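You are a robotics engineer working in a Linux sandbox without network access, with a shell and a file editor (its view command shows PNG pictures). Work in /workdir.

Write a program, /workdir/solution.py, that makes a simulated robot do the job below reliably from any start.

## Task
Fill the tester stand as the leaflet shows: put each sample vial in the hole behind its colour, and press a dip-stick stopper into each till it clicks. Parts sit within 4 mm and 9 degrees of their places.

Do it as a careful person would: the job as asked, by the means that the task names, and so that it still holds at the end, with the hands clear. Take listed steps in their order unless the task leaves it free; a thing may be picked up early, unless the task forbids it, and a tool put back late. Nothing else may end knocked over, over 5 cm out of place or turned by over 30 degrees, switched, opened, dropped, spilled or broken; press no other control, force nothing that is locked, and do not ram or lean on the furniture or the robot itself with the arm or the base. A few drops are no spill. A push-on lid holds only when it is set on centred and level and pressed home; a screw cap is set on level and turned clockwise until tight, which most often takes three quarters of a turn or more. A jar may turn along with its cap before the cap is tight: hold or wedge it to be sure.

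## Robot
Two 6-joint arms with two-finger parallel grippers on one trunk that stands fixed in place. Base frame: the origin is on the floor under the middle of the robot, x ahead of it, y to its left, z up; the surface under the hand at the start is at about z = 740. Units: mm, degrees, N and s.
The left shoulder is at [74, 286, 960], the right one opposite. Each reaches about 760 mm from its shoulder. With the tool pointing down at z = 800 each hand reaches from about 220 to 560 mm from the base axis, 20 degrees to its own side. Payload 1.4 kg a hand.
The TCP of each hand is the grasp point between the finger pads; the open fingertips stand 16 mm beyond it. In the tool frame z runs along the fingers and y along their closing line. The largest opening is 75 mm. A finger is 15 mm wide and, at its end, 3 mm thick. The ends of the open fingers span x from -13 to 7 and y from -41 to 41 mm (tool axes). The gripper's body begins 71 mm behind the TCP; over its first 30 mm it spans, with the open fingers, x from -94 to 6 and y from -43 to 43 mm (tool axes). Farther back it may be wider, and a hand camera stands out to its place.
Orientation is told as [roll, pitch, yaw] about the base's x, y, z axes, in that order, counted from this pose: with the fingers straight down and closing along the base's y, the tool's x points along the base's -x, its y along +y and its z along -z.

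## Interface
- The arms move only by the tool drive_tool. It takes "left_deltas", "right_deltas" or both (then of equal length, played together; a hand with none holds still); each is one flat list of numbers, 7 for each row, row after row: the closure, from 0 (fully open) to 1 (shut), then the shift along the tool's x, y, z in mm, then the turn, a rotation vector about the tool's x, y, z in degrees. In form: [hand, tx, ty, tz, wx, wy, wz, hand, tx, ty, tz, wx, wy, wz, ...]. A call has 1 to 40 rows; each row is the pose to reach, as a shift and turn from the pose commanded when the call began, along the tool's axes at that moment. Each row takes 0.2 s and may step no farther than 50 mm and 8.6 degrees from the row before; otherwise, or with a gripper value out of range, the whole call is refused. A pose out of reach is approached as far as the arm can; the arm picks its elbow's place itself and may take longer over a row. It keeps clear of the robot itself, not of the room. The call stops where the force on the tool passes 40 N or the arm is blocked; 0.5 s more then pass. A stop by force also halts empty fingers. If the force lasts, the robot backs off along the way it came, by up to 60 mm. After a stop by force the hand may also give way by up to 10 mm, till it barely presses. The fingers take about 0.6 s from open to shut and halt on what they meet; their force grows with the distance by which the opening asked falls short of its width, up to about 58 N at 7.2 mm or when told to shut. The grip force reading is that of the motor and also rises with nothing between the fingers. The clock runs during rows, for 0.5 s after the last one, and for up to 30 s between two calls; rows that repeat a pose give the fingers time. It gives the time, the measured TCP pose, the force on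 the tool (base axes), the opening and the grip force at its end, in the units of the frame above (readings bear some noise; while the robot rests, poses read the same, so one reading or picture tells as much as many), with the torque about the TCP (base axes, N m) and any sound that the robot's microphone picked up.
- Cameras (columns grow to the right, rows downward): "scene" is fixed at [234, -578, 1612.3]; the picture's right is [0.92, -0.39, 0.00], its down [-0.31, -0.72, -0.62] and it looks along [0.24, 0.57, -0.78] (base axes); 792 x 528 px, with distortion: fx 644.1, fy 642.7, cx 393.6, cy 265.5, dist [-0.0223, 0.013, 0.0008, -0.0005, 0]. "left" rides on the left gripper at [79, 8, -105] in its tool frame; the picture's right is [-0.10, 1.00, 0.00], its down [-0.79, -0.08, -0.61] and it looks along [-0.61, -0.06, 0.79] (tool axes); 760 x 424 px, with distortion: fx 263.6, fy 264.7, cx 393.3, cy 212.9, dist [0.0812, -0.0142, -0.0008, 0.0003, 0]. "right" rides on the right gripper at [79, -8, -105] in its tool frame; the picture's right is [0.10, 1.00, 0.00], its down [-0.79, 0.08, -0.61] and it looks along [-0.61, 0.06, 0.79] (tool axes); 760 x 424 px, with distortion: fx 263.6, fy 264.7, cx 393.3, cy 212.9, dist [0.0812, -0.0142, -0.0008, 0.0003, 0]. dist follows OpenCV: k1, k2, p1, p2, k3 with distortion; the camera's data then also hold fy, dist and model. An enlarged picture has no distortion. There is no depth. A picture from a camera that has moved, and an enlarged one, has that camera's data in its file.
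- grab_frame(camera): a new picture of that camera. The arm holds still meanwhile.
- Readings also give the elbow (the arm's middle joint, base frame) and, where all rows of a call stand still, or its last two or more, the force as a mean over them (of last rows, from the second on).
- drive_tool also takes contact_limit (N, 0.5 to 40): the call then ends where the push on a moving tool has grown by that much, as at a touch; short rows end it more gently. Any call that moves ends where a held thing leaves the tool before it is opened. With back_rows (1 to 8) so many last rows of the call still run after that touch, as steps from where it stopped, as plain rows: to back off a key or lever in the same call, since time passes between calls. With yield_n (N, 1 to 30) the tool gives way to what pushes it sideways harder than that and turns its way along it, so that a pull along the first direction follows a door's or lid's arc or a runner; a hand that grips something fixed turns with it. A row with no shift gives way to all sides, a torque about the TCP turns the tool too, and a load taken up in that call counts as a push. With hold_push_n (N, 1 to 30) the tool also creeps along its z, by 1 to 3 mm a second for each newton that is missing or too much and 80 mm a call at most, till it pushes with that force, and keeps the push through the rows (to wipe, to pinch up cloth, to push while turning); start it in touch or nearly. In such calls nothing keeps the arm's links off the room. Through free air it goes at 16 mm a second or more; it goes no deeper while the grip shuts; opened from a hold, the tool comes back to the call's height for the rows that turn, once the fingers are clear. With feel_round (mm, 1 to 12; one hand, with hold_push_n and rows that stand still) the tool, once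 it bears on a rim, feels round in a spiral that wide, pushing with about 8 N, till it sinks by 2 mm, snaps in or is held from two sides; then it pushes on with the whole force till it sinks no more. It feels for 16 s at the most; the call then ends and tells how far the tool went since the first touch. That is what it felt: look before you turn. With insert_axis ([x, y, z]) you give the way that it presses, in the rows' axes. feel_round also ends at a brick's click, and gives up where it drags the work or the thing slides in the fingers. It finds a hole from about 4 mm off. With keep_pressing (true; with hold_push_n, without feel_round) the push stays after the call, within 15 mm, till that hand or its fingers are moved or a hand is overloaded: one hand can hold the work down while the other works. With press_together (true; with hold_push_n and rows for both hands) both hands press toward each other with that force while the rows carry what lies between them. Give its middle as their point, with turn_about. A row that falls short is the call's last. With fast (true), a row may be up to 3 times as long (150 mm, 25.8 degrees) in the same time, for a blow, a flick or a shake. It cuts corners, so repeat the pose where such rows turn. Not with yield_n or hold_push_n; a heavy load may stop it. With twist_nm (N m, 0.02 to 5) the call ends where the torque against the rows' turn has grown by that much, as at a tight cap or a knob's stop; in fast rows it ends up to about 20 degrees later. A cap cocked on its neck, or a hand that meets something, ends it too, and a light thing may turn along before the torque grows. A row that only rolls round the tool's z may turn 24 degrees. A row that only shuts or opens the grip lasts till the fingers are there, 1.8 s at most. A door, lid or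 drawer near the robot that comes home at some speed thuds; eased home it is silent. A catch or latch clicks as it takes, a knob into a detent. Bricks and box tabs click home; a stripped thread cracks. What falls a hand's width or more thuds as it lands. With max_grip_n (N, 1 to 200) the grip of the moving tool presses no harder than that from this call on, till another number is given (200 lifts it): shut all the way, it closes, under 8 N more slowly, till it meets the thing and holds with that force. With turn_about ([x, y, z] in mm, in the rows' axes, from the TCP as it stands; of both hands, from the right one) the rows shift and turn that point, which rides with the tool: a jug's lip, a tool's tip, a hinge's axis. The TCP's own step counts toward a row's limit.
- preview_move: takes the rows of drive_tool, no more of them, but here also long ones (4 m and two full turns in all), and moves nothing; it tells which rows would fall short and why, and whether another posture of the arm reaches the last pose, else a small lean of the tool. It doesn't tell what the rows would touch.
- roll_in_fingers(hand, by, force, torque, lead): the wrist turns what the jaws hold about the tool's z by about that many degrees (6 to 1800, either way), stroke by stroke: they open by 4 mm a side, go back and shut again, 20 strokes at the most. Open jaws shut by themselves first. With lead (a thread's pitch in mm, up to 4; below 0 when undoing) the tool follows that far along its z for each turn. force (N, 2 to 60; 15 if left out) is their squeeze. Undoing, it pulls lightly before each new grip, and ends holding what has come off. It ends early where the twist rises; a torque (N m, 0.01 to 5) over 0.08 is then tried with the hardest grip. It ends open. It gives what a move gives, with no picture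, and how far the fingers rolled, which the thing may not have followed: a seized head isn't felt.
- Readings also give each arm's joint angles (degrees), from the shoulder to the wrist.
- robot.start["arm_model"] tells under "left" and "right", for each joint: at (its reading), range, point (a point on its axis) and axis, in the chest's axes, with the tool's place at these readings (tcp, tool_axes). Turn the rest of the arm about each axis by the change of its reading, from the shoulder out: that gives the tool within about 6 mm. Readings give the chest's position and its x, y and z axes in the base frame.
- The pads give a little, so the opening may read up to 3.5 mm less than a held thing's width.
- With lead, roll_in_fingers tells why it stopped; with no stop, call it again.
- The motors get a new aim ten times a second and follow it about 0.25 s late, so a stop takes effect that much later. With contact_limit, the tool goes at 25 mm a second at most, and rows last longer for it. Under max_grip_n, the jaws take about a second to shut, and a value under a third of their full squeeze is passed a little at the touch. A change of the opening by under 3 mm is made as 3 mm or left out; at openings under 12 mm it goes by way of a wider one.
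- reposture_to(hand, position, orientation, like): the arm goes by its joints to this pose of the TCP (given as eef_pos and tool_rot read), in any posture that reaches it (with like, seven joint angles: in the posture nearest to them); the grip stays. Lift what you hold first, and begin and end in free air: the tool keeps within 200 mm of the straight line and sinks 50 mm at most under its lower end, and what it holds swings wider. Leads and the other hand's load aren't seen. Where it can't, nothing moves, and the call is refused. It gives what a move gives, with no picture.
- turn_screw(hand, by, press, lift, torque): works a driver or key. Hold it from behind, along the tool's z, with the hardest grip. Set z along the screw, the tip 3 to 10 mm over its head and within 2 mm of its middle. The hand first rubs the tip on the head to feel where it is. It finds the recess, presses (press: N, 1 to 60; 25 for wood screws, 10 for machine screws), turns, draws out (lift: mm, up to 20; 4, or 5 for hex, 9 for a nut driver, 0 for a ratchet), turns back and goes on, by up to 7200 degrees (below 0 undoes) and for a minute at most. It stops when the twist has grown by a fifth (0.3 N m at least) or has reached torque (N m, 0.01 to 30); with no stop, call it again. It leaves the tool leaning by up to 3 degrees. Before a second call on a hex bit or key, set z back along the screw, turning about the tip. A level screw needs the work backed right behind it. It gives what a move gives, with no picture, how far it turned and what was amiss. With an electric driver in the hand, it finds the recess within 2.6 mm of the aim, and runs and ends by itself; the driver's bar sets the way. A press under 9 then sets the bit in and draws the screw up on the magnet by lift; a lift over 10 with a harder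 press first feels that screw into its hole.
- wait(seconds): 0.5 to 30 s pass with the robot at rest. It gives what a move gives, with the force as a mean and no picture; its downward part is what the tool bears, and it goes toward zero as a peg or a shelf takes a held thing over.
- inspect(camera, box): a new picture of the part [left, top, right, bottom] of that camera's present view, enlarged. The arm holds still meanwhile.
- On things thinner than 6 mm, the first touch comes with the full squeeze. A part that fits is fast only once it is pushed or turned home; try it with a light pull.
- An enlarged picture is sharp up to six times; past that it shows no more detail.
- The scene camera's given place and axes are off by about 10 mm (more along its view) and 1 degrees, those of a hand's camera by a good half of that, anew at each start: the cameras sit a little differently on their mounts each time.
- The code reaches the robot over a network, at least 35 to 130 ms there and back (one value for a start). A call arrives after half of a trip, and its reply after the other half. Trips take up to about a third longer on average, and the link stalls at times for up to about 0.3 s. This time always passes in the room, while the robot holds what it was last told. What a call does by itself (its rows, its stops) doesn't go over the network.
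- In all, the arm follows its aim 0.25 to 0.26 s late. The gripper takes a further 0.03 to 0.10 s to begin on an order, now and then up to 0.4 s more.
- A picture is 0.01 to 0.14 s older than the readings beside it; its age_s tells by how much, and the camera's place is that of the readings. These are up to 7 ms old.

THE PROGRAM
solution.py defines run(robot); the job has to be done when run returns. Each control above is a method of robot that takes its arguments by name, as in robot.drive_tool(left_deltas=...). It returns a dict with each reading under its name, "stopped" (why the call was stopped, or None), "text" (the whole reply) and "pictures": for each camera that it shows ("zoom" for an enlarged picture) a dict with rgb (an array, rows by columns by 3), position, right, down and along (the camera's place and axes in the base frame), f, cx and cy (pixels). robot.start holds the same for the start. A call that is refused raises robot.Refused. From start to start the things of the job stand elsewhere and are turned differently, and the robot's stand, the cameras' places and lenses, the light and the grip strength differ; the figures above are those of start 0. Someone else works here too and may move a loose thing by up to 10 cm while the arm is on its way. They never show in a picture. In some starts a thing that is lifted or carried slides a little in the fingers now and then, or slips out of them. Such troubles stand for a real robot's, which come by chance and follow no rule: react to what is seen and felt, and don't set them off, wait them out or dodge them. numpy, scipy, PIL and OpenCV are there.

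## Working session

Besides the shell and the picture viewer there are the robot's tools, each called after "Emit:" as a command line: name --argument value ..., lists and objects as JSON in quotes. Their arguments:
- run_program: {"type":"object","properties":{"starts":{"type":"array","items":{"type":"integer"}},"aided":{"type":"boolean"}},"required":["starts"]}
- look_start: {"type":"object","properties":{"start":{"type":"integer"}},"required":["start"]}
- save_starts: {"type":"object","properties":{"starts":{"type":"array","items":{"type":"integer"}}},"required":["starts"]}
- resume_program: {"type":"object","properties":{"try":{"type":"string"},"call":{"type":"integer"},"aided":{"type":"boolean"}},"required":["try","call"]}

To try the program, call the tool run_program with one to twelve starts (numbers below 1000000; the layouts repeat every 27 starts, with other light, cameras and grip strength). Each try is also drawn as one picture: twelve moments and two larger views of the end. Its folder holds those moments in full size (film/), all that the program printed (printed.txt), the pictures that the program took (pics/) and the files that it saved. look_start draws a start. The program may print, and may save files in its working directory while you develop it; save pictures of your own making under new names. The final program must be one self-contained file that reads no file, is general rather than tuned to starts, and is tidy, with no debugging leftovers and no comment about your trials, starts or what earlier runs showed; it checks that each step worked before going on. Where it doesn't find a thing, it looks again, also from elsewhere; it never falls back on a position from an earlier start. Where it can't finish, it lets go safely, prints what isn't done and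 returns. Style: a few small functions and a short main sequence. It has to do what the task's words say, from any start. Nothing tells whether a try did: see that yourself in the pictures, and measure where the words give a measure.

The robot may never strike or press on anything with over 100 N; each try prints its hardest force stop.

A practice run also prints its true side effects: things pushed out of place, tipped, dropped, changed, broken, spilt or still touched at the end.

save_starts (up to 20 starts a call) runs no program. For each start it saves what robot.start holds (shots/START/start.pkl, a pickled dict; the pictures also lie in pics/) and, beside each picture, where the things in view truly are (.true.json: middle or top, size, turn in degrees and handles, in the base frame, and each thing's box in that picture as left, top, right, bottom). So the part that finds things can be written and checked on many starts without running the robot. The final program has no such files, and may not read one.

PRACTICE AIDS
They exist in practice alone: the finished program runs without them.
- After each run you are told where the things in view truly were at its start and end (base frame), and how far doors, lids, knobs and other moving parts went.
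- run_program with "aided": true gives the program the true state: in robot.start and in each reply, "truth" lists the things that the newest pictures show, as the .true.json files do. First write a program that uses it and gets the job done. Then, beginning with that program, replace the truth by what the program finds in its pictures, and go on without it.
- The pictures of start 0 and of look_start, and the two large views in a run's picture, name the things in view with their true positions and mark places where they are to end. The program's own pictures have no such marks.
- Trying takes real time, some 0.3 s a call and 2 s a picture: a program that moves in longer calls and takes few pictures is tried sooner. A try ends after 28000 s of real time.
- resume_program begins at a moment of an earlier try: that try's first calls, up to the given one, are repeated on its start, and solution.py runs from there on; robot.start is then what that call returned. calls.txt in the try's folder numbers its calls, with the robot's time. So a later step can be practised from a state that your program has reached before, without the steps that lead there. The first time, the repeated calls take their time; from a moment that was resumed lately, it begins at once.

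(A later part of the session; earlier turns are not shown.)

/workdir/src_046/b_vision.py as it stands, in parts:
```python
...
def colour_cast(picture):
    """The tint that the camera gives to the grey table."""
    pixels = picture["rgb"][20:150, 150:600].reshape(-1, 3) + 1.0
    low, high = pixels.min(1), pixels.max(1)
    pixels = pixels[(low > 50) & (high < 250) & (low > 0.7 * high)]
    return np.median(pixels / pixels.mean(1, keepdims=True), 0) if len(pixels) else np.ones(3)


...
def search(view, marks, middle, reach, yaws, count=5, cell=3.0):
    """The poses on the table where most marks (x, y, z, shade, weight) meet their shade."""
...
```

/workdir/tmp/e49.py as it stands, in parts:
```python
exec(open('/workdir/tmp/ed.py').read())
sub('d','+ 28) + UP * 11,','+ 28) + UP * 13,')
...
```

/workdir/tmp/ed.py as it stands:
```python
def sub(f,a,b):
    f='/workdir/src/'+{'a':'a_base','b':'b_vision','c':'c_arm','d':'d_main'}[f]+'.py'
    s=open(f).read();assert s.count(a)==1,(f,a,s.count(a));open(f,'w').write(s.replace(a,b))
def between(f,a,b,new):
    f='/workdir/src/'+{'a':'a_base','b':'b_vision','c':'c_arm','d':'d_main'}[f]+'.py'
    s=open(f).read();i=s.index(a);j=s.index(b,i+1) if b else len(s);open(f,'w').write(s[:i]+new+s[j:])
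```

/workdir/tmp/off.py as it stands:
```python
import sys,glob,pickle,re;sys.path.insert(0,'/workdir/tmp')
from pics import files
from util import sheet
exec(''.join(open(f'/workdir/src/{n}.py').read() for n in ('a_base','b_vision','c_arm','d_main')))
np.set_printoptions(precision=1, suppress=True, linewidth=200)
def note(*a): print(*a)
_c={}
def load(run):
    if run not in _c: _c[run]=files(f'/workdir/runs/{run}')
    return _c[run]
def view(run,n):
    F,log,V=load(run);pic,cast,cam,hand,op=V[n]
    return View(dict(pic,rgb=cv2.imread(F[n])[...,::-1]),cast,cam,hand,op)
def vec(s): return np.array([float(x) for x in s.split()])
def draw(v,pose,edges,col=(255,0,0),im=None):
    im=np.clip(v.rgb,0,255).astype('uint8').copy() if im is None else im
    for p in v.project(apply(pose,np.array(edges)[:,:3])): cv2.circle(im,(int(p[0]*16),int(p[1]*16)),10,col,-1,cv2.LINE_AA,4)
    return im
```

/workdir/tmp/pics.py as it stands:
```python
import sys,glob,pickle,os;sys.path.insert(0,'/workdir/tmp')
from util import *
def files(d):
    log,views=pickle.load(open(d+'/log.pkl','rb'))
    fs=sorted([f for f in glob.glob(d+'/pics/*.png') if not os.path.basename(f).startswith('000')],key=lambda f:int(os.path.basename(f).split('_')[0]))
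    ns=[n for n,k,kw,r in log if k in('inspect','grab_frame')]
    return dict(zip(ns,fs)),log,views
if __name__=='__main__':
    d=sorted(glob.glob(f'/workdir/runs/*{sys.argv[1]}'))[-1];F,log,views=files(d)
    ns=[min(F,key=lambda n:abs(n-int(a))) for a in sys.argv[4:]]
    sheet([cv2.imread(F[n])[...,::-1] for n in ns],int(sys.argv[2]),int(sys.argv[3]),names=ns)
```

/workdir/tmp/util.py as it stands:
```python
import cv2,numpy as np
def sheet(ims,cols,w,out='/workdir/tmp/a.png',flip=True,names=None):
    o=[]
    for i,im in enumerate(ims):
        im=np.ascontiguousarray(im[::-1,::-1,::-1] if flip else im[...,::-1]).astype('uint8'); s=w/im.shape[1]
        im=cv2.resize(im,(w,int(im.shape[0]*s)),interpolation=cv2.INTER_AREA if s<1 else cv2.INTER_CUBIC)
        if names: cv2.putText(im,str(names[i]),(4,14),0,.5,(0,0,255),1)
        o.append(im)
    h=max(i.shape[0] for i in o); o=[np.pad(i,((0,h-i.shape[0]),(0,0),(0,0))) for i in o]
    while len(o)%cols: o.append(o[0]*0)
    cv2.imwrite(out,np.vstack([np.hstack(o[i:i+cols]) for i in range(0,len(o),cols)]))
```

Emit:
run_program --starts '[573270,267193,698899,85703,128446,948491,166815,647335,102908,898169,380175,66625]'

```text
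start 573270: the program ran to its end; ended at 535 s after 444 calls; force stops 0; side effects: none; picture: runs/046_start573270/film.png
truly, at the start (base frame, mm): marble tester stand middle [678.0, 77.0, 753.0], turned -22.0 degrees; pink sample vial middle [579.0, 273.0, 768.0], turned -96.0 degrees; green sample vial middle [537.0, 239.0, 768.0], turned -96.0 degrees; yellow sample vial middle [583.0, 310.0, 768.0], turned -96.0 degrees; purple sample vial middle [545.0, 314.0, 768.0], turned -96.0 degrees; orange sample vial middle [575.0, 235.0, 768.0], turned -96.0 degrees; blue sample vial middle [541.0, 277.0, 768.0], turned -96.0 degrees; dip-stick stopper middle [519.0, -71.0, 772.0], turned -110.0 degrees; dip-stick stopper middle [506.0, -107.0, 772.0], turned -110.0 degrees; dip-stick stopper middle [493.0, -143.0, 772.0], turned -110.0 degrees; dip-stick stopper middle [554.0, -84.0, 772.0], turned -110.0 degrees; dip-stick stopper middle [542.0, -120.0, 772.0], turned -110.0 degrees; dip-stick stopper middle [529.0, -156.0, 772.0], turned -110.0 degrees; yellow roll-on bottle middle [595.0, -410.0, 773.0], turned -90.0 degrees; purple roll-on bottle middle [595.0, -354.0, 773.0], turned -90.0 degrees; blue roll-on bottle middle [595.0, -298.0, 773.0], turned -90.0 degrees
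truly, at the end (base frame, mm): marble tester stand middle [669.0, 80.0, 753.0], turned -21.0 degrees; pink sample vial middle [592.0, 119.0, 771.0], turned -111.0 degrees; green sample vial middle [624.0, 107.0, 771.0], turned -107.0 degrees; yellow sample vial middle [656.0, 96.0, 771.0], turned -115.0 degrees; purple sample vial middle [687.0, 84.0, 771.0], turned -116.0 degrees; orange sample vial middle [719.0, 72.0, 771.0], turned -106.0 degrees; blue sample vial middle [751.0, 60.0, 771.0], turned -113.0 degrees; dip-stick stopper middle [751.0, 60.0, 781.0], turned -91.0 degrees; dip-stick stopper middle [719.0, 72.0, 781.0], turned -87.0 degrees; dip-stick stopper middle [687.0, 84.0, 781.0], turned -81.0 degrees; dip-stick stopper middle [656.0, 96.0, 781.0], turned -92.0 degrees; dip-stick stopper middle [592.0, 119.0, 781.0], turned -78.0 degrees; dip-stick stopper middle [624.0, 107.0, 781.0], turned -78.0 degrees; vial block middle [558.0, 275.0, 748.0], turned -96.0 degrees; purple roll-on bottle middle [595.0, -354.0, 773.0], turned -90.0 degrees; yellow roll-on bottle middle [595.0, -410.0, 773.0], turned -90.0 degrees

start 267193: the program ran to its end; ended at 273 s after 266 calls; force stops 0; side effects: none; picture: runs/046_start267193/film.png
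truly, at the start (base frame, mm): marble tester stand middle [555.0, 32.0, 753.0], turned -75.0 degrees; pink sample vial middle [500.0, 255.0, 768.0], turned -76.0 degrees; green sample vial middle [473.0, 209.0, 768.0], turned -76.0 degrees; yellow sample vial middle [491.0, 292.0, 768.0], turned -76.0 degrees; purple sample vial middle [454.0, 283.0, 768.0], turned -76.0 degrees; orange sample vial middle [509.0, 218.0, 768.0], turned -76.0 degrees; blue sample vial middle [463.0, 246.0, 768.0], turned -76.0 degrees; dip-stick stopper middle [469.0, -135.0, 772.0], turned -86.0 degrees; dip-stick stopper middle [471.0, -172.0, 772.0], turned -86.0 degrees; dip-stick stopper middle [474.0, -210.0, 772.0], turned -86.0 degrees; dip-stick stopper middle [507.0, -132.0, 772.0], turned -86.0 degrees; dip-stick stopper middle [509.0, -170.0, 772.0], turned -86.0 degrees; dip-stick stopper middle [512.0, -208.0, 772.0], turned -86.0 degrees; yellow roll-on bottle middle [495.0, -410.0, 773.0], turned -90.0 degrees; purple roll-on bottle middle [495.0, -354.0, 773.0], turned -90.0 degrees; blue roll-on bottle middle [495.0, -298.0, 773.0], turned -90.0 degrees
truly, at the end (base frame, mm): marble tester stand middle [555.0, 32.0, 753.0], turned -75.0 degrees; pink sample vial middle [542.0, 118.0, 771.0], turned -91.0 degrees; green sample vial middle [551.0, 85.0, 771.0], turned -87.0 degrees; yellow sample vial middle [560.0, 52.0, 771.0], turned -101.0 degrees; purple sample vial middle [569.0, 19.0, 771.0], turned -103.0 degrees; orange sample vial middle [578.0, -14.0, 771.0], turned -99.0 degrees; blue sample vial middle [587.0, -46.0, 771.0], turned -102.0 degrees; dip-stick stopper middle [469.0, -135.0, 772.0], turned -86.0 degrees; dip-stick stopper middle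 [471.0, -172.0, 772.0], turned -86.0 degrees; dip-stick stopper middle [474.0, -210.0, 772.0], turned -86.0 degrees; dip-stick stopper middle [507.0, -132.0, 772.0], turned -86.0 degrees; dip-stick stopper middle [509.0, -170.0, 772.0], turned -86.0 degrees; dip-stick stopper middle [512.0, -208.0, 772.0], turned -86.0 degrees; purple roll-on bottle middle [495.0, -354.0, 773.0], turned -90.0 degrees; yellow roll-on bottle middle [495.0, -410.0, 773.0], turned -90.0 degrees; blue roll-on bottle middle [495.0, -298.0, 773.0], turned -90.0 degrees
Stopped: the stopper block was not found.
Not done: no stopper is in place for pink, green, yellow, purple, orange, blue.

start 698899: the program ran to its end; ended at 538 s after 434 calls; force stops 0; side effects: none; picture: runs/046_start698899/film.png
truly, at the start (base frame, mm): marble tester stand middle [567.0, 2.0, 753.0], turned 143.0 degrees; pink sample vial middle [510.0, 167.0, 768.0], turned -118.0 degrees; green sample vial middle [458.0, 152.0, 768.0], turned -118.0 degrees; yellow sample vial middle [528.0, 201.0, 768.0], turned -118.0 degrees; purple sample vial middle [494.0, 219.0, 768.0], turned -118.0 degrees; orange sample vial middle [492.0, 134.0, 768.0], turned -118.0 degrees; blue sample vial middle [476.0, 185.0, 768.0], turned -118.0 degrees; dip-stick stopper middle [470.0, -192.0, 772.0], turned -71.0 degrees; dip-stick stopper middle [483.0, -228.0, 772.0], turned -71.0 degrees; dip-stick stopper middle [495.0, -264.0, 772.0], turned -71.0 degrees; dip-stick stopper middle [506.0, -180.0, 772.0], turned -71.0 degrees; dip-stick stopper middle [519.0, -216.0, 772.0], turned -71.0 degrees; dip-stick stopper middle [531.0, -252.0, 772.0], turned -71.0 degrees; yellow roll-on bottle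 middle [445.0, -460.0, 773.0], turned -90.0 degrees; purple roll-on bottle middle [445.0, -404.0, 773.0], turned -90.0 degrees; blue roll-on bottle middle [445.0, -348.0, 773.0], turned -90.0 degrees
truly, at the end (base frame, mm): marble tester stand middle [567.0, 2.0, 753.0], turned 143.0 degrees; pink sample vial middle [629.0, -58.0, 771.0], turned -143.0 degrees; green sample vial middle [602.0, -37.0, 771.0], turned -130.0 degrees; yellow sample vial middle [575.0, -17.0, 771.0], turned -139.0 degrees; purple sample vial middle [547.0, 3.0, 771.0], turned -137.0 degrees; orange sample vial middle [520.0, 24.0, 771.0], turned -127.0 degrees; blue sample vial middle [493.0, 44.0, 771.0], turned -133.0 degrees; dip-stick stopper middle [629.0, -58.0, 781.0], turned -63.0 degrees; dip-stick stopper middle [602.0, -37.0, 781.0], turned -55.0 degrees; dip-stick stopper middle [575.0, -17.0, 781.0], turned -48.0 degrees; dip-stick stopper middle [547.0, 3.0, 781.0], turned -54.0 degrees; dip-stick stopper middle [520.0, 24.0, 781.0], turned -46.0 degrees; dip-stick stopper middle [493.0, 44.0, 781.0], turned -39.0 degrees; blue roll-on bottle middle [445.0, -348.0, 773.0], turned -90.0 degrees; purple roll-on bottle middle [445.0, -404.0, 773.0], turned -90.0 degrees; yellow roll-on bottle middle [445.0, -460.0, 773.0], turned -90.0 degrees

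start 85703: the program ran to its end; ended at 489 s after 412 calls; force stops 0; side effects: none; picture: runs/046_start85703/film.png
truly, at the start (base frame, mm): marble tester stand middle [530.0, 18.0, 753.0], turned 52.0 degrees; pink sample vial middle [503.0, 211.0, 768.0], turned -85.0 degrees; green sample vial middle [468.0, 170.0, 768.0], turned -85.0 degrees; yellow sample vial middle [499.0, 249.0, 768.0], turned -85.0 degrees; purple sample vial middle [462.0, 246.0, 768.0], turned -85.0 degrees; orange sample vial middle [506.0, 173.0, 768.0], turned -85.0 degrees; blue sample vial middle [465.0, 208.0, 768.0], turned -85.0 degrees; dip-stick stopper middle [485.0, -167.0, 772.0], turned -77.0 degrees; dip-stick stopper middle [494.0, -204.0, 772.0], turned -77.0 degrees; dip-stick stopper middle [502.0, -241.0, 772.0], turned -77.0 degrees; dip-stick stopper middle [522.0, -159.0, 772.0], turned -77.0 degrees; dip-stick stopper middle [531.0, -196.0, 772.0], turned -77.0 degrees; dip-stick stopper middle [539.0, -233.0, 772.0], turned -77.0 degrees; yellow roll-on bottle middle [445.0, -460.0, 773.0], turned -90.0 degrees; purple roll-on bottle middle [445.0, -404.0, 773.0], turned -90.0 degrees; blue roll-on bottle middle [445.0, -348.0, 773.0], turned -90.0 degrees
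truly, at the end (base frame, mm): marble tester stand middle [530.0, 18.0, 753.0], turned 52.0 degrees; pink sample vial middle [471.0, -43.0, 771.0], turned -111.0 degrees; green sample vial middle [490.0, -16.0, 771.0], turned -104.0 degrees; yellow sample vial middle [511.0, 11.0, 771.0], turned -112.0 degrees; purple sample vial middle [532.0, 37.0, 771.0], turned -108.0 degrees; orange sample vial middle [553.0, 64.0, 771.0], turned -95.0 degrees; blue sample vial middle [574.0, 91.0, 771.0], turned -92.0 degrees; dip-stick stopper middle [532.0, 37.0, 781.0], turned -59.0 degrees; dip-stick stopper middle [574.0, 91.0, 781.0], turned -52.0 degrees; dip-stick stopper middle [553.0, 64.0, 781.0], turned -48.0 degrees; dip-stick stopper middle [471.0, -43.0, 781.0], turned -62.0 degrees; dip-stick stopper middle [511.0, 11.0, 781.0], turned -55.0 degrees; dip-stick stopper middle [490.0, -16.0, 781.0], turned -51.0 degrees; blue roll-on bottle middle [445.0, -348.0, 773.0], turned -90.0 degrees; purple roll-on bottle middle [445.0, -404.0, 773.0], turned -90.0 degrees; yellow roll-on bottle middle [445.0, -460.0, 773.0], turned -90.0 degrees

start 128446: the program ran to its end; ended at 509 s after 420 calls; force stops 0; side effects: none; picture: runs/046_start128446/film.png
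truly, at the start (base frame, mm): marble tester stand middle [472.0, -40.0, 753.0], turned -60.0 degrees; pink sample vial middle [515.0, 172.0, 768.0], turned -119.0 degrees; green sample vial middle [464.0, 157.0, 768.0], turned -119.0 degrees; yellow sample vial middle [534.0, 205.0, 768.0], turned -119.0 degrees; purple sample vial middle [500.0, 223.0, 768.0], turned -119.0 degrees; orange sample vial middle [497.0, 139.0, 768.0], turned -119.0 degrees; blue sample vial middle [482.0, 190.0, 768.0], turned -119.0 degrees; dip-stick stopper middle [500.0, -216.0, 772.0], turned -84.0 degrees; dip-stick stopper middle [504.0, -254.0, 772.0], turned -84.0 degrees; dip-stick stopper middle [508.0, -292.0, 772.0], turned -84.0 degrees; dip-stick stopper middle [538.0, -212.0, 772.0], turned -84.0 degrees; dip-stick stopper middle [542.0, -250.0, 772.0], turned -84.0 degrees; dip-stick stopper middle [546.0, -288.0, 772.0], turned -84.0 degrees; purple roll-on bottle middle [445.0, -454.0, 773.0], turned -90.0 degrees; yellow roll-on bottle middle [445.0, -510.0, 773.0], turned -90.0 degrees; blue roll-on bottle middle [445.0, -398.0, 773.0], turned -90.0 degrees
truly, at the end (base frame, mm): marble tester stand middle [472.0, -40.0, 753.0], turned -60.0 degrees; pink sample vial middle [438.0, 38.0, 771.0], turned -140.0 degrees; green sample vial middle [454.0, 9.0, 771.0], turned -136.0 degrees; yellow sample vial middle [472.0, -20.0, 771.0], turned -147.0 degrees; purple sample vial middle [488.0, -50.0, 771.0], turned -149.0 degrees; orange sample vial middle [505.0, -79.0, 771.0], turned -139.0 degrees; blue sample vial middle [522.0, -109.0, 771.0], turned -143.0 degrees; dip-stick stopper middle [505.0, -79.0, 781.0], turned -68.0 degrees; dip-stick stopper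 middle [438.0, 38.0, 781.0], turned -52.0 degrees; dip-stick stopper middle [522.0, -109.0, 781.0], turned -62.0 degrees; dip-stick stopper middle [472.0, -20.0, 781.0], turned -60.0 degrees; dip-stick stopper middle [488.0, -50.0, 781.0], turned -60.0 degrees; dip-stick stopper middle [454.0, 9.0, 781.0], turned -46.0 degrees; blue roll-on bottle middle [445.0, -398.0, 773.0], turned -90.0 degrees; purple roll-on bottle middle [445.0, -454.0, 773.0], turned -90.0 degrees; red roll-on bottle middle [505.0, -398.0, 773.0], turned -90.0 degrees

start 948491: the program ran to its end; ended at 519 s after 463 calls; force stops 0; side effects: none; picture: runs/046_start948491/film.png
truly, at the start (base frame, mm): marble tester stand middle [497.0, -20.0, 753.0], turned 136.0 degrees; pink sample vial middle [503.0, 173.0, 768.0], turned -111.0 degrees; green sample vial middle [454.0, 151.0, 768.0], turned -111.0 degrees; yellow sample vial middle [517.0, 208.0, 768.0], turned -111.0 degrees; purple sample vial middle [481.0, 222.0, 768.0], turned -111.0 degrees; orange sample vial middle [490.0, 137.0, 768.0], turned -111.0 degrees; blue sample vial middle [468.0, 186.0, 768.0], turned -111.0 degrees; dip-stick stopper middle [475.0, -203.0, 772.0], turned -114.0 degrees; dip-stick stopper middle [460.0, -238.0, 772.0], turned -114.0 degrees; dip-stick stopper middle [445.0, -273.0, 772.0], turned -114.0 degrees; dip-stick stopper middle [510.0, -219.0, 772.0], turned -114.0 degrees; dip-stick stopper middle [495.0, -254.0, 772.0], turned -114.0 degrees; dip-stick stopper middle [479.0, -288.0, 772.0], turned -114.0 degrees; stopper block middle [477.0, -246.0, 763.0], turned -114.0 degrees; blue roll-on bottle middle [445.0, -348.0, 773.0], turned -90.0 degrees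; red roll-on bottle middle [505.0, -348.0, 773.0], turned -90.0 degrees
truly, at the end (base frame, mm): marble tester stand middle [497.0, -20.0, 753.0], turned 136.0 degrees; pink sample vial middle [551.0, -86.0, 771.0], turned -134.0 degrees; green sample vial middle [526.0, -63.0, 771.0], turned -128.0 degrees; yellow sample vial middle [502.0, -39.0, 771.0], turned -138.0 degrees; purple sample vial middle [477.0, -15.0, 771.0], turned -139.0 degrees; orange sample vial middle [453.0, 8.0, 771.0], turned -126.0 degrees; blue sample vial middle [429.0, 32.0, 771.0], turned -130.0 degrees; dip-stick stopper middle [477.0, -15.0, 781.0], turned -92.0 degrees; dip-stick stopper middle [526.0, -63.0, 781.0], turned -96.0 degrees; dip-stick stopper middle [551.0, -86.0, 781.0], turned -97.0 degrees; dip-stick stopper middle [429.0, 32.0, 781.0], turned -82.0 degrees; dip-stick stopper middle [453.0, 8.0, 781.0], turned -82.0 degrees; dip-stick stopper middle [502.0, -39.0, 781.0], turned -85.0 degrees; blue roll-on bottle middle [445.0, -348.0, 773.0], turned -90.0 degrees; purple roll-on bottle middle [445.0, -404.0, 773.0], turned -90.0 degrees; yellow roll-on bottle middle [445.0, -460.0, 773.0], turned -90.0 degrees

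start 166815: the program ran to its end; ended at 563 s after 440 calls; force stops 0; side effects: none; picture: runs/046_start166815/film.png
truly, at the start (base frame, mm): marble tester stand middle [575.0, 102.0, 753.0], turned -6.0 degrees; pink sample vial middle [586.0, 251.0, 768.0], turned -66.0 degrees; green sample vial middle [567.0, 200.0, 768.0], turned -66.0 degrees; yellow sample vial middle [571.0, 285.0, 768.0], turned -66.0 degrees; purple sample vial middle [536.0, 270.0, 768.0], turned -66.0 degrees; orange sample vial middle [602.0, 216.0, 768.0], turned -66.0 degrees; blue sample vial middle [552.0, 235.0, 768.0], turned -66.0 degrees; dip-stick stopper middle [483.0, -68.0, 772.0], turned -80.0 degrees; dip-stick stopper middle [489.0, -105.0, 772.0], turned -80.0 degrees; dip-stick stopper middle [496.0, -143.0, 772.0], turned -80.0 degrees; dip-stick stopper middle [520.0, -61.0, 772.0], turned -80.0 degrees; dip-stick stopper middle [527.0, -98.0, 772.0], turned -80.0 degrees; dip-stick stopper middle [534.0, -136.0, 772.0], turned -80.0 degrees; yellow roll-on bottle middle [495.0, -410.0, 773.0], turned -90.0 degrees; purple roll-on bottle middle [495.0, -354.0, 773.0], turned -90.0 degrees; blue roll-on bottle middle [495.0, -298.0, 773.0], turned -90.0 degrees
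truly, at the end (base frame, mm): marble tester stand middle [561.0, 120.0, 753.0], turned -6.0 degrees; pink sample vial middle [479.0, 140.0, 771.0], turned -81.0 degrees; green sample vial middle [513.0, 136.0, 771.0], turned -74.0 degrees; yellow sample vial middle [546.0, 132.0, 771.0], turned -83.0 degrees; purple sample vial middle [580.0, 127.0, 771.0], turned -81.0 degrees; orange sample vial middle [614.0, 124.0, 771.0], turned -75.0 degrees; blue sample vial middle [648.0, 120.0, 771.0], turned -74.0 degrees; dip-stick stopper middle [648.0, 120.0, 781.0], turned -56.0 degrees; dip-stick stopper middle [580.0, 127.0, 781.0], turned -56.0 degrees; dip-stick stopper middle [513.0, 136.0, 781.0], turned -54.0 degrees; dip-stick stopper middle [614.0, 124.0, 781.0], turned -61.0 degrees; dip-stick stopper middle [546.0, 132.0, 781.0], turned -60.0 degrees; dip-stick stopper middle [479.0, 140.0, 781.0], turned -53.0 degrees; purple roll-on bottle middle [495.0, -354.0, 773.0], turned -90.0 degrees; yellow roll-on bottle middle [495.0, -410.0, 773.0], turned -90.0 degrees; blue roll-on bottle middle [495.0, -298.0, 773.0], turned -90.0 degrees

start 647335: the program ran to its end; ended at 585 s after 450 calls; force stops 0; side effects: none; picture: runs/046_start647335/film.png
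truly, at the start (base frame, mm): marble tester stand middle [569.0, 20.0, 753.0], turned -20.0 degrees; pink sample vial middle [452.0, 203.0, 768.0], turned -118.0 degrees; green sample vial middle [400.0, 188.0, 768.0], turned -118.0 degrees; yellow sample vial middle [470.0, 236.0, 768.0], turned -118.0 degrees; purple sample vial middle [436.0, 254.0, 768.0], turned -118.0 degrees; orange sample vial middle [433.0, 169.0, 768.0], turned -118.0 degrees; blue sample vial middle [418.0, 221.0, 768.0], turned -118.0 degrees; dip-stick stopper middle [504.0, -131.0, 772.0], turned -84.0 degrees; dip-stick stopper middle [509.0, -169.0, 772.0], turned -84.0 degrees; dip-stick stopper middle [513.0, -207.0, 772.0], turned -84.0 degrees; dip-stick stopper middle [542.0, -127.0, 772.0], turned -84.0 degrees; dip-stick stopper middle [546.0, -165.0, 772.0], turned -84.0 degrees; dip-stick stopper middle [551.0, -202.0, 772.0], turned -84.0 degrees; yellow roll-on bottle middle [495.0, -410.0, 773.0], turned -90.0 degrees; purple roll-on bottle middle [495.0, -354.0, 773.0], turned -90.0 degrees; blue roll-on bottle middle [495.0, -298.0, 773.0], turned -90.0 degrees
truly, at the end (base frame, mm): marble tester stand middle [557.0, 13.0, 753.0], turned -20.0 degrees; pink sample vial middle [481.0, 52.0, 771.0], turned -135.0 degrees; green sample vial middle [512.0, 39.0, 771.0], turned -132.0 degrees; yellow sample vial middle [545.0, 28.0, 771.0], turned -136.0 degrees; purple sample vial middle [576.0, 16.0, 771.0], turned -139.0 degrees; orange sample vial middle [608.0, 4.0, 771.0], turned -131.0 degrees; blue sample vial middle [640.0, -7.0, 771.0], turned -148.0 degrees; dip-stick stopper middle [576.0, 16.0, 781.0], turned -73.0 degrees; dip-stick stopper middle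 [608.0, 4.0, 781.0], turned -71.0 degrees; dip-stick stopper middle [640.0, -7.0, 781.0], turned -68.0 degrees; dip-stick stopper middle [481.0, 52.0, 781.0], turned -62.0 degrees; dip-stick stopper middle [512.0, 39.0, 781.0], turned -62.0 degrees; dip-stick stopper middle [545.0, 28.0, 781.0], turned -62.0 degrees; purple roll-on bottle middle [495.0, -354.0, 773.0], turned -90.0 degrees; yellow roll-on bottle middle [495.0, -410.0, 773.0], turned -90.0 degrees; blue roll-on bottle middle [495.0, -298.0, 773.0], turned -90.0 degrees

start 102908: the program ran to its end; ended at 516 s after 430 calls; force stops 1, the hardest at 40 N; side effects: none; picture: runs/046_start102908/film.png
truly, at the start (base frame, mm): marble tester stand middle [500.0, 22.0, 753.0], turned 53.0 degrees; pink sample vial middle [563.0, 233.0, 768.0], turned -72.0 degrees; green sample vial middle [539.0, 185.0, 768.0], turned -72.0 degrees; yellow sample vial middle [552.0, 269.0, 768.0], turned -72.0 degrees; purple sample vial middle [515.0, 257.0, 768.0], turned -72.0 degrees; orange sample vial middle [575.0, 197.0, 768.0], turned -72.0 degrees; blue sample vial middle [527.0, 221.0, 768.0], turned -72.0 degrees; dip-stick stopper middle [469.0, -171.0, 772.0], turned -110.0 degrees; dip-stick stopper middle [456.0, -207.0, 772.0], turned -110.0 degrees; dip-stick stopper middle [443.0, -243.0, 772.0], turned -110.0 degrees; dip-stick stopper middle [505.0, -184.0, 772.0], turned -110.0 degrees; dip-stick stopper middle [492.0, -220.0, 772.0], turned -110.0 degrees; dip-stick stopper middle [479.0, -256.0, 772.0], turned -110.0 degrees; yellow roll-on bottle middle [445.0, -460.0, 773.0], turned -90.0 degrees; purple roll-on bottle middle [445.0, -404.0, 773.0],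 turned -90.0 degrees; green roll-on bottle middle [505.0, -460.0, 773.0], turned -90.0 degrees
truly, at the end (base frame, mm): marble tester stand middle [500.0, 22.0, 753.0], turned 53.0 degrees; pink sample vial middle [442.0, -39.0, 771.0], turned -107.0 degrees; green sample vial middle [462.0, -12.0, 771.0], turned -95.0 degrees; yellow sample vial middle [482.0, 15.0, 771.0], turned -103.0 degrees; purple sample vial middle [503.0, 42.0, 771.0], turned -98.0 degrees; orange sample vial middle [523.0, 69.0, 771.0], turned -89.0 degrees; blue sample vial middle [543.0, 96.0, 771.0], turned -86.0 degrees; dip-stick stopper middle [482.0, 15.0, 781.0], turned -92.0 degrees; dip-stick stopper middle [523.0, 69.0, 781.0], turned -86.0 degrees; dip-stick stopper middle [543.0, 96.0, 781.0], turned -80.0 degrees; dip-stick stopper middle [442.0, -39.0, 781.0], turned -91.0 degrees; dip-stick stopper middle [462.0, -12.0, 781.0], turned -86.0 degrees; dip-stick stopper middle [503.0, 42.0, 781.0], turned -78.0 degrees; blue roll-on bottle middle [445.0, -348.0, 773.0], turned -90.0 degrees; purple roll-on bottle middle [445.0, -404.0, 773.0], turned -90.0 degrees; yellow roll-on bottle middle [445.0, -460.0, 773.0], turned -90.0 degrees

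start 898169: the program ran to its end; ended at 538 s after 484 calls; force stops 0; side effects: none; picture: runs/046_start898169/film.png
truly, at the start (base frame, mm): marble tester stand middle [496.0, 34.0, 753.0], turned -150.0 degrees; pink sample vial middle [514.0, 245.0, 768.0], turned -99.0 degrees; green sample vial middle [471.0, 213.0, 768.0], turned -99.0 degrees; yellow sample vial middle [521.0, 282.0, 768.0], turned -99.0 degrees; purple sample vial middle [483.0, 288.0, 768.0], turned -99.0 degrees; orange sample vial middle [508.0, 207.0, 768.0], turned -99.0 degrees; blue sample vial middle [477.0, 251.0, 768.0], turned -99.0 degrees; dip-stick stopper middle [526.0, -138.0, 772.0], turned -77.0 degrees; dip-stick stopper middle [534.0, -175.0, 772.0], turned -77.0 degrees; dip-stick stopper middle [542.0, -212.0, 772.0], turned -77.0 degrees; dip-stick stopper middle [563.0, -129.0, 772.0], turned -77.0 degrees; dip-stick stopper middle [571.0, -166.0, 772.0], turned -77.0 degrees; dip-stick stopper middle [579.0, -203.0, 772.0], turned -77.0 degrees; yellow roll-on bottle middle [445.0, -410.0, 773.0], turned -90.0 degrees; purple roll-on bottle middle [445.0, -354.0, 773.0], turned -90.0 degrees; blue roll-on bottle middle [445.0, -298.0, 773.0], turned -90.0 degrees
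truly, at the end (base frame, mm): marble tester stand middle [496.0, 34.0, 753.0], turned -150.0 degrees; pink sample vial middle [573.0, 68.0, 771.0], turned -116.0 degrees; green sample vial middle [544.0, 51.0, 771.0], turned -114.0 degrees; yellow sample vial middle [515.0, 33.0, 771.0], turned -129.0 degrees; purple sample vial middle [486.0, 17.0, 771.0], turned -133.0 degrees; orange sample vial middle [457.0, 0.0, 771.0], turned -123.0 degrees; blue sample vial middle [428.0, -18.0, 771.0], turned -130.0 degrees; dip-stick stopper middle [515.0, 33.0, 781.0], turned -61.0 degrees; dip-stick stopper middle [573.0, 68.0, 781.0], turned -56.0 degrees; dip-stick stopper middle [544.0, 51.0, 781.0], turned -51.0 degrees; dip-stick stopper middle [428.0, -18.0, 781.0], turned -59.0 degrees; dip-stick stopper middle [486.0, 17.0, 781.0], turned -55.0 degrees; dip-stick stopper middle [457.0, 0.0, 781.0], turned -50.0 degrees; purple roll-on bottle middle [445.0, -354.0, 773.0], turned -90.0 degrees; yellow roll-on bottle middle [445.0, -410.0, 773.0], turned -90.0 degrees; blue roll-on bottle middle [445.0, -298.0, 773.0], turned -90.0 degrees

start 380175: the program ran to its end; ended at 492 s after 406 calls; force stops 0; side effects: none; picture: runs/046_start380175/film.png
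truly, at the start (base frame, mm): marble tester stand middle [513.0, -53.0, 753.0], turned 30.0 degrees; pink sample vial middle [541.0, 188.0, 768.0], turned -85.0 degrees; green sample vial middle [507.0, 147.0, 768.0], turned -85.0 degrees; yellow sample vial middle [538.0, 226.0, 768.0], turned -85.0 degrees; purple sample vial middle [500.0, 223.0, 768.0], turned -85.0 degrees; orange sample vial middle [545.0, 150.0, 768.0], turned -85.0 degrees; blue sample vial middle [504.0, 185.0, 768.0], turned -85.0 degrees; dip-stick stopper middle [525.0, -174.0, 772.0], turned -112.0 degrees; dip-stick stopper middle [510.0, -209.0, 772.0], turned -112.0 degrees; dip-stick stopper middle [496.0, -244.0, 772.0], turned -112.0 degrees; dip-stick stopper middle [560.0, -188.0, 772.0], turned -112.0 degrees; dip-stick stopper middle [546.0, -223.0, 772.0], turned -112.0 degrees; dip-stick stopper middle [532.0, -259.0, 772.0], turned -112.0 degrees; purple roll-on bottle middle [495.0, -454.0, 773.0], turned -90.0 degrees; yellow roll-on bottle middle [495.0, -510.0, 773.0], turned -90.0 degrees; blue roll-on bottle middle [495.0, -398.0, 773.0], turned -90.0 degrees
truly, at the end (base frame, mm): marble tester stand middle [513.0, -53.0, 753.0], turned 30.0 degrees; pink sample vial middle [435.0, -86.0, 771.0], turned -115.0 degrees; green sample vial middle [464.0, -69.0, 771.0], turned -109.0 degrees; yellow sample vial middle [493.0, -53.0, 771.0], turned -110.0 degrees; purple sample vial middle [523.0, -36.0, 771.0], turned -110.0 degrees; orange sample vial middle [552.0, -19.0, 771.0], turned -100.0 degrees; blue sample vial middle [582.0, -2.0, 771.0], turned -98.0 degrees; dip-stick stopper middle [493.0, -53.0, 781.0], turned -98.0 degrees; dip-stick stopper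 middle [552.0, -19.0, 781.0], turned -96.0 degrees; dip-stick stopper middle [582.0, -2.0, 781.0], turned -89.0 degrees; dip-stick stopper middle [435.0, -86.0, 781.0], turned -95.0 degrees; dip-stick stopper middle [464.0, -69.0, 781.0], turned -91.0 degrees; dip-stick stopper middle [523.0, -36.0, 781.0], turned -87.0 degrees; blue roll-on bottle middle [495.0, -398.0, 773.0], turned -90.0 degrees; purple roll-on bottle middle [495.0, -454.0, 773.0], turned -90.0 degrees; yellow roll-on bottle middle [495.0, -510.0, 773.0], turned -90.0 degrees

start 66625: the program ran to its end; ended at 505 s after 402 calls; force stops 0; side effects: none; picture: runs/046_start66625/film.png
truly, at the start (base frame, mm): marble tester stand middle [518.0, -22.0, 753.0], turned -152.0 degrees; pink sample vial middle [505.0, 189.0, 768.0], turned -54.0 degrees; green sample vial middle [496.0, 136.0, 768.0], turned -54.0 degrees; yellow sample vial middle [483.0, 219.0, 768.0], turned -54.0 degrees; purple sample vial middle [452.0, 197.0, 768.0], turned -54.0 degrees; orange sample vial middle [527.0, 158.0, 768.0], turned -54.0 degrees; blue sample vial middle [474.0, 166.0, 768.0], turned -54.0 degrees; dip-stick stopper middle [486.0, -144.0, 772.0], turned -112.0 degrees; dip-stick stopper middle [472.0, -179.0, 772.0], turned -112.0 degrees; dip-stick stopper middle [458.0, -214.0, 772.0], turned -112.0 degrees; dip-stick stopper middle [522.0, -158.0, 772.0], turned -112.0 degrees; dip-stick stopper middle [507.0, -193.0, 772.0], turned -112.0 degrees; dip-stick stopper middle [493.0, -228.0, 772.0], turned -112.0 degrees; purple roll-on bottle middle [495.0, -454.0, 773.0], turned -90.0 degrees; yellow roll-on bottle middle [495.0, -510.0, 773.0], turned -90.0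 degrees; blue roll-on bottle middle [495.0, -398.0, 773.0], turned -90.0 degrees
truly, at the end (base frame, mm): marble tester stand middle [518.0, -22.0, 753.0], turned -152.0 degrees; pink sample vial middle [597.0, 8.0, 771.0], turned -68.0 degrees; green sample vial middle [567.0, -7.0, 771.0], turned -65.0 degrees; yellow sample vial middle [537.0, -23.0, 771.0], turned -77.0 degrees; purple sample vial middle [507.0, -39.0, 771.0], turned -75.0 degrees; orange sample vial middle [477.0, -55.0, 771.0], turned -78.0 degrees; blue sample vial middle [447.0, -71.0, 771.0], turned -81.0 degrees; dip-stick stopper middle [507.0, -39.0, 781.0], turned -101.0 degrees; dip-stick stopper middle [567.0, -7.0, 781.0], turned -101.0 degrees; dip-stick stopper middle [597.0, 8.0, 781.0], turned -96.0 degrees; dip-stick stopper middle [447.0, -71.0, 781.0], turned -98.0 degrees; dip-stick stopper middle [477.0, -55.0, 781.0], turned -95.0 degrees; dip-stick stopper middle [537.0, -23.0, 781.0], turned -92.0 degrees; blue roll-on bottle middle [495.0, -398.0, 773.0], turned -90.0 degrees; purple roll-on bottle middle [495.0, -454.0, 773.0], turned -90.0 degrees; yellow roll-on bottle middle [495.0, -510.0, 773.0], turned -90.0 degrees
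```

```bash
cd /workdir && ls runs/046_start267193/pics/*.png | sed 's/.*\///' | sort -n | sed -n '1,14p' | tr '\n' ' '; ls runs/046_start267193/pics/*.png | sed 's/.*\///' | sort -n | tail -26 | tr '\n' ' '; python3 - <<'E'
import sys,glob,os;sys.path.insert(0,'/workdir/tmp')
from util import *
fs=sorted(glob.glob('runs/046_start267193/pics/*.png'),key=lambda f:int(os.path.basename(f).split('_')[0]))
sel=[fs[9]]+[fs[k] for k in (-24,-23,-19,-15,-11)]
sheet([cv2.imread(f)[...,::-1] for f in sel],3,600,names=[os.path.basename(f) for f in sel])
E
```

```text
000_left.png 000_right.png 000_scene.png 004_zoom.png 006_zoom.png 008_zoom.png 011_right.png 012_zoom.png 013_zoom.png 014_zoom.png 016_right.png 017_zoom.png 018_zoom.png 019_zoom.png 259_zoom.png 265_zoom.png 268_right.png 269_zoom.png 270_zoom.png 271_zoom.png 274_right.png 275_zoom.png 276_zoom.png 277_zoom.png 279_right.png 280_zoom.png 281_zoom.png 282_zoom.png 284_right.png 285_zoom.png 286_zoom.png 287_zoom.png 289_right.png 290_zoom.png 291_zoom.png 292_zoom.png 295_right.png 296_zoom.png 297_zoom.png 298_zoom.png 
```

View /workdir/tmp/a.png

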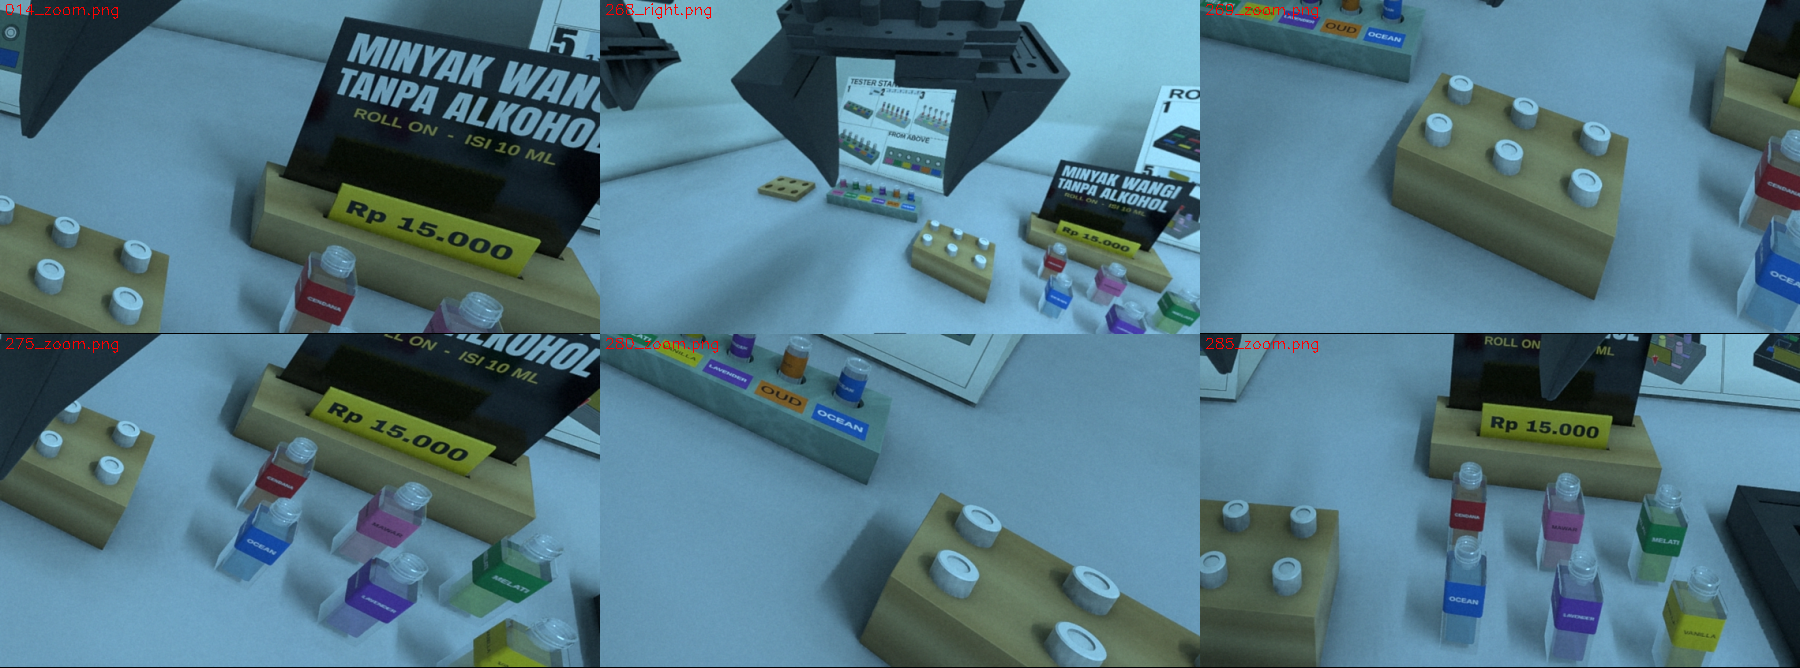

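```bash
cd /workdir && cat > tmp/cast.py <<'E'
exec(open('/workdir/tmp/off.py').read())
import os
def new_cast(picture):
    pixels = picture["rgb"][20:150, 150:600].reshape(-1, 3) + 1.0
    pixels = pixels[(pixels.mean(1) > 50) & (pixels.max(1) < 250)]
    return np.median(pixels / pixels.mean(1, keepdims=True), 0) if len(pixels) else np.ones(3), len(pixels)/130/450
np.set_printoptions(precision=3)
seen={}
for d in glob.glob('runs/*/pics')+glob.glob('shots/*/pics'):
    s=int(re.search(r'(\d+)/pics',d).group(1))
    if os.path.exists(d+'/000_left.png'): seen[s]=d
rows=[]
for s,d in seen.items():
    for c in ('left','right'):
        p={'rgb':cv2.imread(f'{d}/000_{c}.png')[...,::-1]}
        a=colour_cast(p);b,n=new_cast(p)
        rows.append((abs(a-b).max(),s,c,a,b,n,np.median(p['rgb'][20:150,150:600])))
print(len(seen))
for r in sorted(rows,key=lambda r:-r[0])[:10]: print('%.3f'%r[0],*r[1:])
print('min share',sorted((round(r[5],2),r[1],r[2]) for r in rows)[:5])
print('bright',sorted((r[6],r[1],r[2]) for r in rows)[:4],sorted((r[6],r[1],r[2]) for r in rows)[-4:])
E
python3 tmp/cast.py
```

```text
117
0.284 267193 right [1. 1. 1.] [0.716 1.046 1.238] 1.0 167.0
0.001 9 left [1.174 0.973 0.854] [1.175 0.974 0.852] 0.9948888888888888 117.0
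0.001 31877 right [1.017 1.002 0.98 ] [1.017 1.002 0.98 ] 0.993059829059829 141.0
0.000 44 right [1.062 1.012 0.926] [1.062 1.012 0.926] 0.9923247863247864 125.0
0.000 12345 right [1.027 1.004 0.968] [1.027 1.004 0.969] 0.9861709401709402 167.0
0.000 155 left [1.062 0.997 0.941] [1.062 0.997 0.941] 0.9971452991452991 126.0
0.000 128 left [1.049 1.008 0.943] [1.05  1.008 0.942] 0.9984615384615385 125.0
0.000 110 left [0.948 1.015 1.038] [0.948 1.015 1.038] 0.9849230769230769 132.0
0.000 12345 left [1.107 0.996 0.894] [1.108 0.996 0.894] 0.9983760683760684 149.0
0.000 6 right [1.004 0.986 1.009] [1.004 0.986 1.009] 0.9822905982905983 159.0
min share [(0.95, 61, 'right'), (0.97, 18, 'left'), (0.97, 46, 'right'), (0.97, 60, 'right'), (0.97, 2189, 'right')]
bright [(np.float64(102.0), 48000, 'left'), (np.float64(110.0), 22, 'left'), (np.float64(112.0), 888890, 'left'), (np.float64(113.0), 20001, 'left')] [(np.float64(193.0), 34, 'right'), (np.float64(196.0), 34, 'left'), (np.float64(200.0), 3, 'right'), (np.float64(200.0), 149203, 'right')]
```

Emit:
save_starts --starts '[200,201,202,203,204,205,206,207,208,209,210,211,212,213,214,215,216,217,218,219]'

```text
shots/200: start.pkl, pics/000_scene.true.json, pics/000_right.true.json, pics/000_left.true.json
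shots/201: start.pkl, pics/000_scene.true.json, pics/000_right.true.json, pics/000_left.true.json
shots/202: start.pkl, pics/000_scene.true.json, pics/000_right.true.json, pics/000_left.true.json
shots/203: start.pkl, pics/000_scene.true.json, pics/000_right.true.json, pics/000_left.true.json
shots/204: start.pkl, pics/000_scene.true.json, pics/000_right.true.json, pics/000_left.true.json
shots/205: start.pkl, pics/000_scene.true.json, pics/000_right.true.json, pics/000_left.true.json
shots/206: start.pkl, pics/000_scene.true.json, pics/000_right.true.json, pics/000_left.true.json
shots/207: start.pkl, pics/000_scene.true.json, pics/000_right.true.json, pics/000_left.true.json
shots/208: start.pkl, pics/000_scene.true.json, pics/000_right.true.json, pics/000_left.true.json
shots/209: start.pkl, pics/000_scene.true.json, pics/000_right.true.json, pics/000_left.true.json
shots/210: start.pkl, pics/000_scene.true.json, pics/000_right.true.json, pics/000_left.true.json
shots/211: start.pkl, pics/000_scene.true.json, pics/000_right.true.json, pics/000_left.true.json
shots/212: start.pkl, pics/000_scene.true.json, pics/000_right.true.json, pics/000_left.true.json
shots/213: start.pkl, pics/000_scene.true.json, pics/000_right.true.json, pics/000_left.true.json
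shots/214: start.pkl, pics/000_scene.true.json, pics/000_right.true.json, pics/000_left.true.json
shots/215: start.pkl, pics/000_scene.true.json, pics/000_right.true.json, pics/000_left.true.json
shots/216: start.pkl, pics/000_scene.true.json, pics/000_right.true.json, pics/000_left.true.json
shots/217: start.pkl, pics/000_scene.true.json, pics/000_right.true.json, pics/000_left.true.json
shots/218: start.pkl, pics/000_scene.true.json, pics/000_right.true.json, pics/000_left.true.json
shots/219: start.pkl, pics/000_scene.true.json, pics/000_right.true.json, pics/000_left.true.json
```

```bash
cd /workdir && cat > tmp/e50.py <<'E'
exec(open('/workdir/tmp/ed.py').read())
sub('b','''    low, high = pixels.min(1), pixels.max(1)
    pixels = pixels[(low > 50) & (high < 250) & (low > 0.7 * high)]
    return np.median(pixels / pixels.mean(1, keepdims=True), 0) if len(pixels) else np.ones(3)
''','''    light = pixels.mean(1)
    pixels = pixels[(light >= np.percentile(light, 15)) & (light <= np.percentile(light, 60))]
    return np.median(pixels / pixels.mean(1, keepdims=True), 0)
''')
E
python3 tmp/e50.py && python3 tmp/cast.py | head -8; df -h /workdir | tail -1
```

```text
137
0.017 13 right [1.043 1.002 0.953] [1.03  1.002 0.97 ] 0.9755897435897436 176.0
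0.014 29 left [0.984 1.023 0.986] [0.979 1.02  1.   ] 0.9961025641025641 157.0
0.014 33 right [0.991 1.013 0.996] [0.979 1.011 1.01 ] 0.9814017094017093 159.0
0.011 207 left [1.037 1.016 0.945] [1.033 1.013 0.955] 0.9780000000000001 144.0
0.010 573270 right [1.013 1.008 0.98 ] [1.006 1.006 0.989] 0.9734017094017094 144.0
0.009 202 right [1.036 0.987 0.976] [1.03  0.985 0.985] 0.9872649572649572 185.0
0.007 6 right [1.011 0.987 1.002] [1.004 0.986 1.009] 0.9822905982905983 159.0
/dev/vda        252G   15G   67G  19% /
```

Emit:
save_starts --starts '[220,221,222,223,224,225,226,227,228,229,230,231,232,233,234,235,236,237,238,239]'

```text
shots/220: start.pkl, pics/000_scene.true.json, pics/000_right.true.json, pics/000_left.true.json
shots/221: start.pkl, pics/000_scene.true.json, pics/000_right.true.json, pics/000_left.true.json
shots/222: start.pkl, pics/000_scene.true.json, pics/000_right.true.json, pics/000_left.true.json
shots/223: start.pkl, pics/000_scene.true.json, pics/000_right.true.json, pics/000_left.true.json
shots/224: start.pkl, pics/000_scene.true.json, pics/000_right.true.json, pics/000_left.true.json
shots/225: start.pkl, pics/000_scene.true.json, pics/000_right.true.json, pics/000_left.true.json
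shots/226: start.pkl, pics/000_scene.true.json, pics/000_right.true.json, pics/000_left.true.json
shots/227: start.pkl, pics/000_scene.true.json, pics/000_right.true.json, pics/000_left.true.json
shots/228: start.pkl, pics/000_scene.true.json, pics/000_right.true.json, pics/000_left.true.json
shots/229: start.pkl, pics/000_scene.true.json, pics/000_right.true.json, pics/000_left.true.json
shots/230: start.pkl, pics/000_scene.true.json, pics/000_right.true.json, pics/000_left.true.json
shots/231: start.pkl, pics/000_scene.true.json, pics/000_right.true.json, pics/000_left.true.json
shots/232: start.pkl, pics/000_scene.true.json, pics/000_right.true.json, pics/000_left.true.json
shots/233: start.pkl, pics/000_scene.true.json, pics/000_right.true.json, pics/000_left.true.json
shots/234: start.pkl, pics/000_scene.true.json, pics/000_right.true.json, pics/000_left.true.json
shots/235: start.pkl, pics/000_scene.true.json, pics/000_right.true.json, pics/000_left.true.json
shots/236: start.pkl, pics/000_scene.true.json, pics/000_right.true.json, pics/000_left.true.json
shots/237: start.pkl, pics/000_scene.true.json, pics/000_right.true.json, pics/000_left.true.json
shots/238: start.pkl, pics/000_scene.true.json, pics/000_right.true.json, pics/000_left.true.json
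shots/239: start.pkl, pics/000_scene.true.json, pics/000_right.true.json, pics/000_left.true.json
```

Emit:
save_starts --starts '[240,241,242,243,244,245,246,247,248,249,250,251,252,253,254,255,256,257,258,259]'

```text
shots/240: start.pkl, pics/000_scene.true.json, pics/000_right.true.json, pics/000_left.true.json
shots/241: start.pkl, pics/000_scene.true.json, pics/000_right.true.json, pics/000_left.true.json
shots/242: start.pkl, pics/000_scene.true.json, pics/000_right.true.json, pics/000_left.true.json
shots/243: start.pkl, pics/000_scene.true.json, pics/000_right.true.json, pics/000_left.true.json
shots/244: start.pkl, pics/000_scene.true.json, pics/000_right.true.json, pics/000_left.true.json
shots/245: start.pkl, pics/000_scene.true.json, pics/000_right.true.json, pics/000_left.true.json
shots/246: start.pkl, pics/000_scene.true.json, pics/000_right.true.json, pics/000_left.true.json
shots/247: start.pkl, pics/000_scene.true.json, pics/000_right.true.json, pics/000_left.true.json
shots/248: start.pkl, pics/000_scene.true.json, pics/000_right.true.json, pics/000_left.true.json
shots/249: start.pkl, pics/000_scene.true.json, pics/000_right.true.json, pics/000_left.true.json
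shots/250: start.pkl, pics/000_scene.true.json, pics/000_right.true.json, pics/000_left.true.json
shots/251: start.pkl, pics/000_scene.true.json, pics/000_right.true.json, pics/000_left.true.json
shots/252: start.pkl, pics/000_scene.true.json, pics/000_right.true.json, pics/000_left.true.json
shots/253: start.pkl, pics/000_scene.true.json, pics/000_right.true.json, pics/000_left.true.json
shots/254: start.pkl, pics/000_scene.true.json, pics/000_right.true.json, pics/000_left.true.json
shots/255: start.pkl, pics/000_scene.true.json, pics/000_right.true.json, pics/000_left.true.json
shots/256: start.pkl, pics/000_scene.true.json, pics/000_right.true.json, pics/000_left.true.json
shots/257: start.pkl, pics/000_scene.true.json, pics/000_right.true.json, pics/000_left.true.json
shots/258: start.pkl, pics/000_scene.true.json, pics/000_right.true.json, pics/000_left.true.json
shots/259: start.pkl, pics/000_scene.true.json, pics/000_right.true.json, pics/000_left.true.json
```

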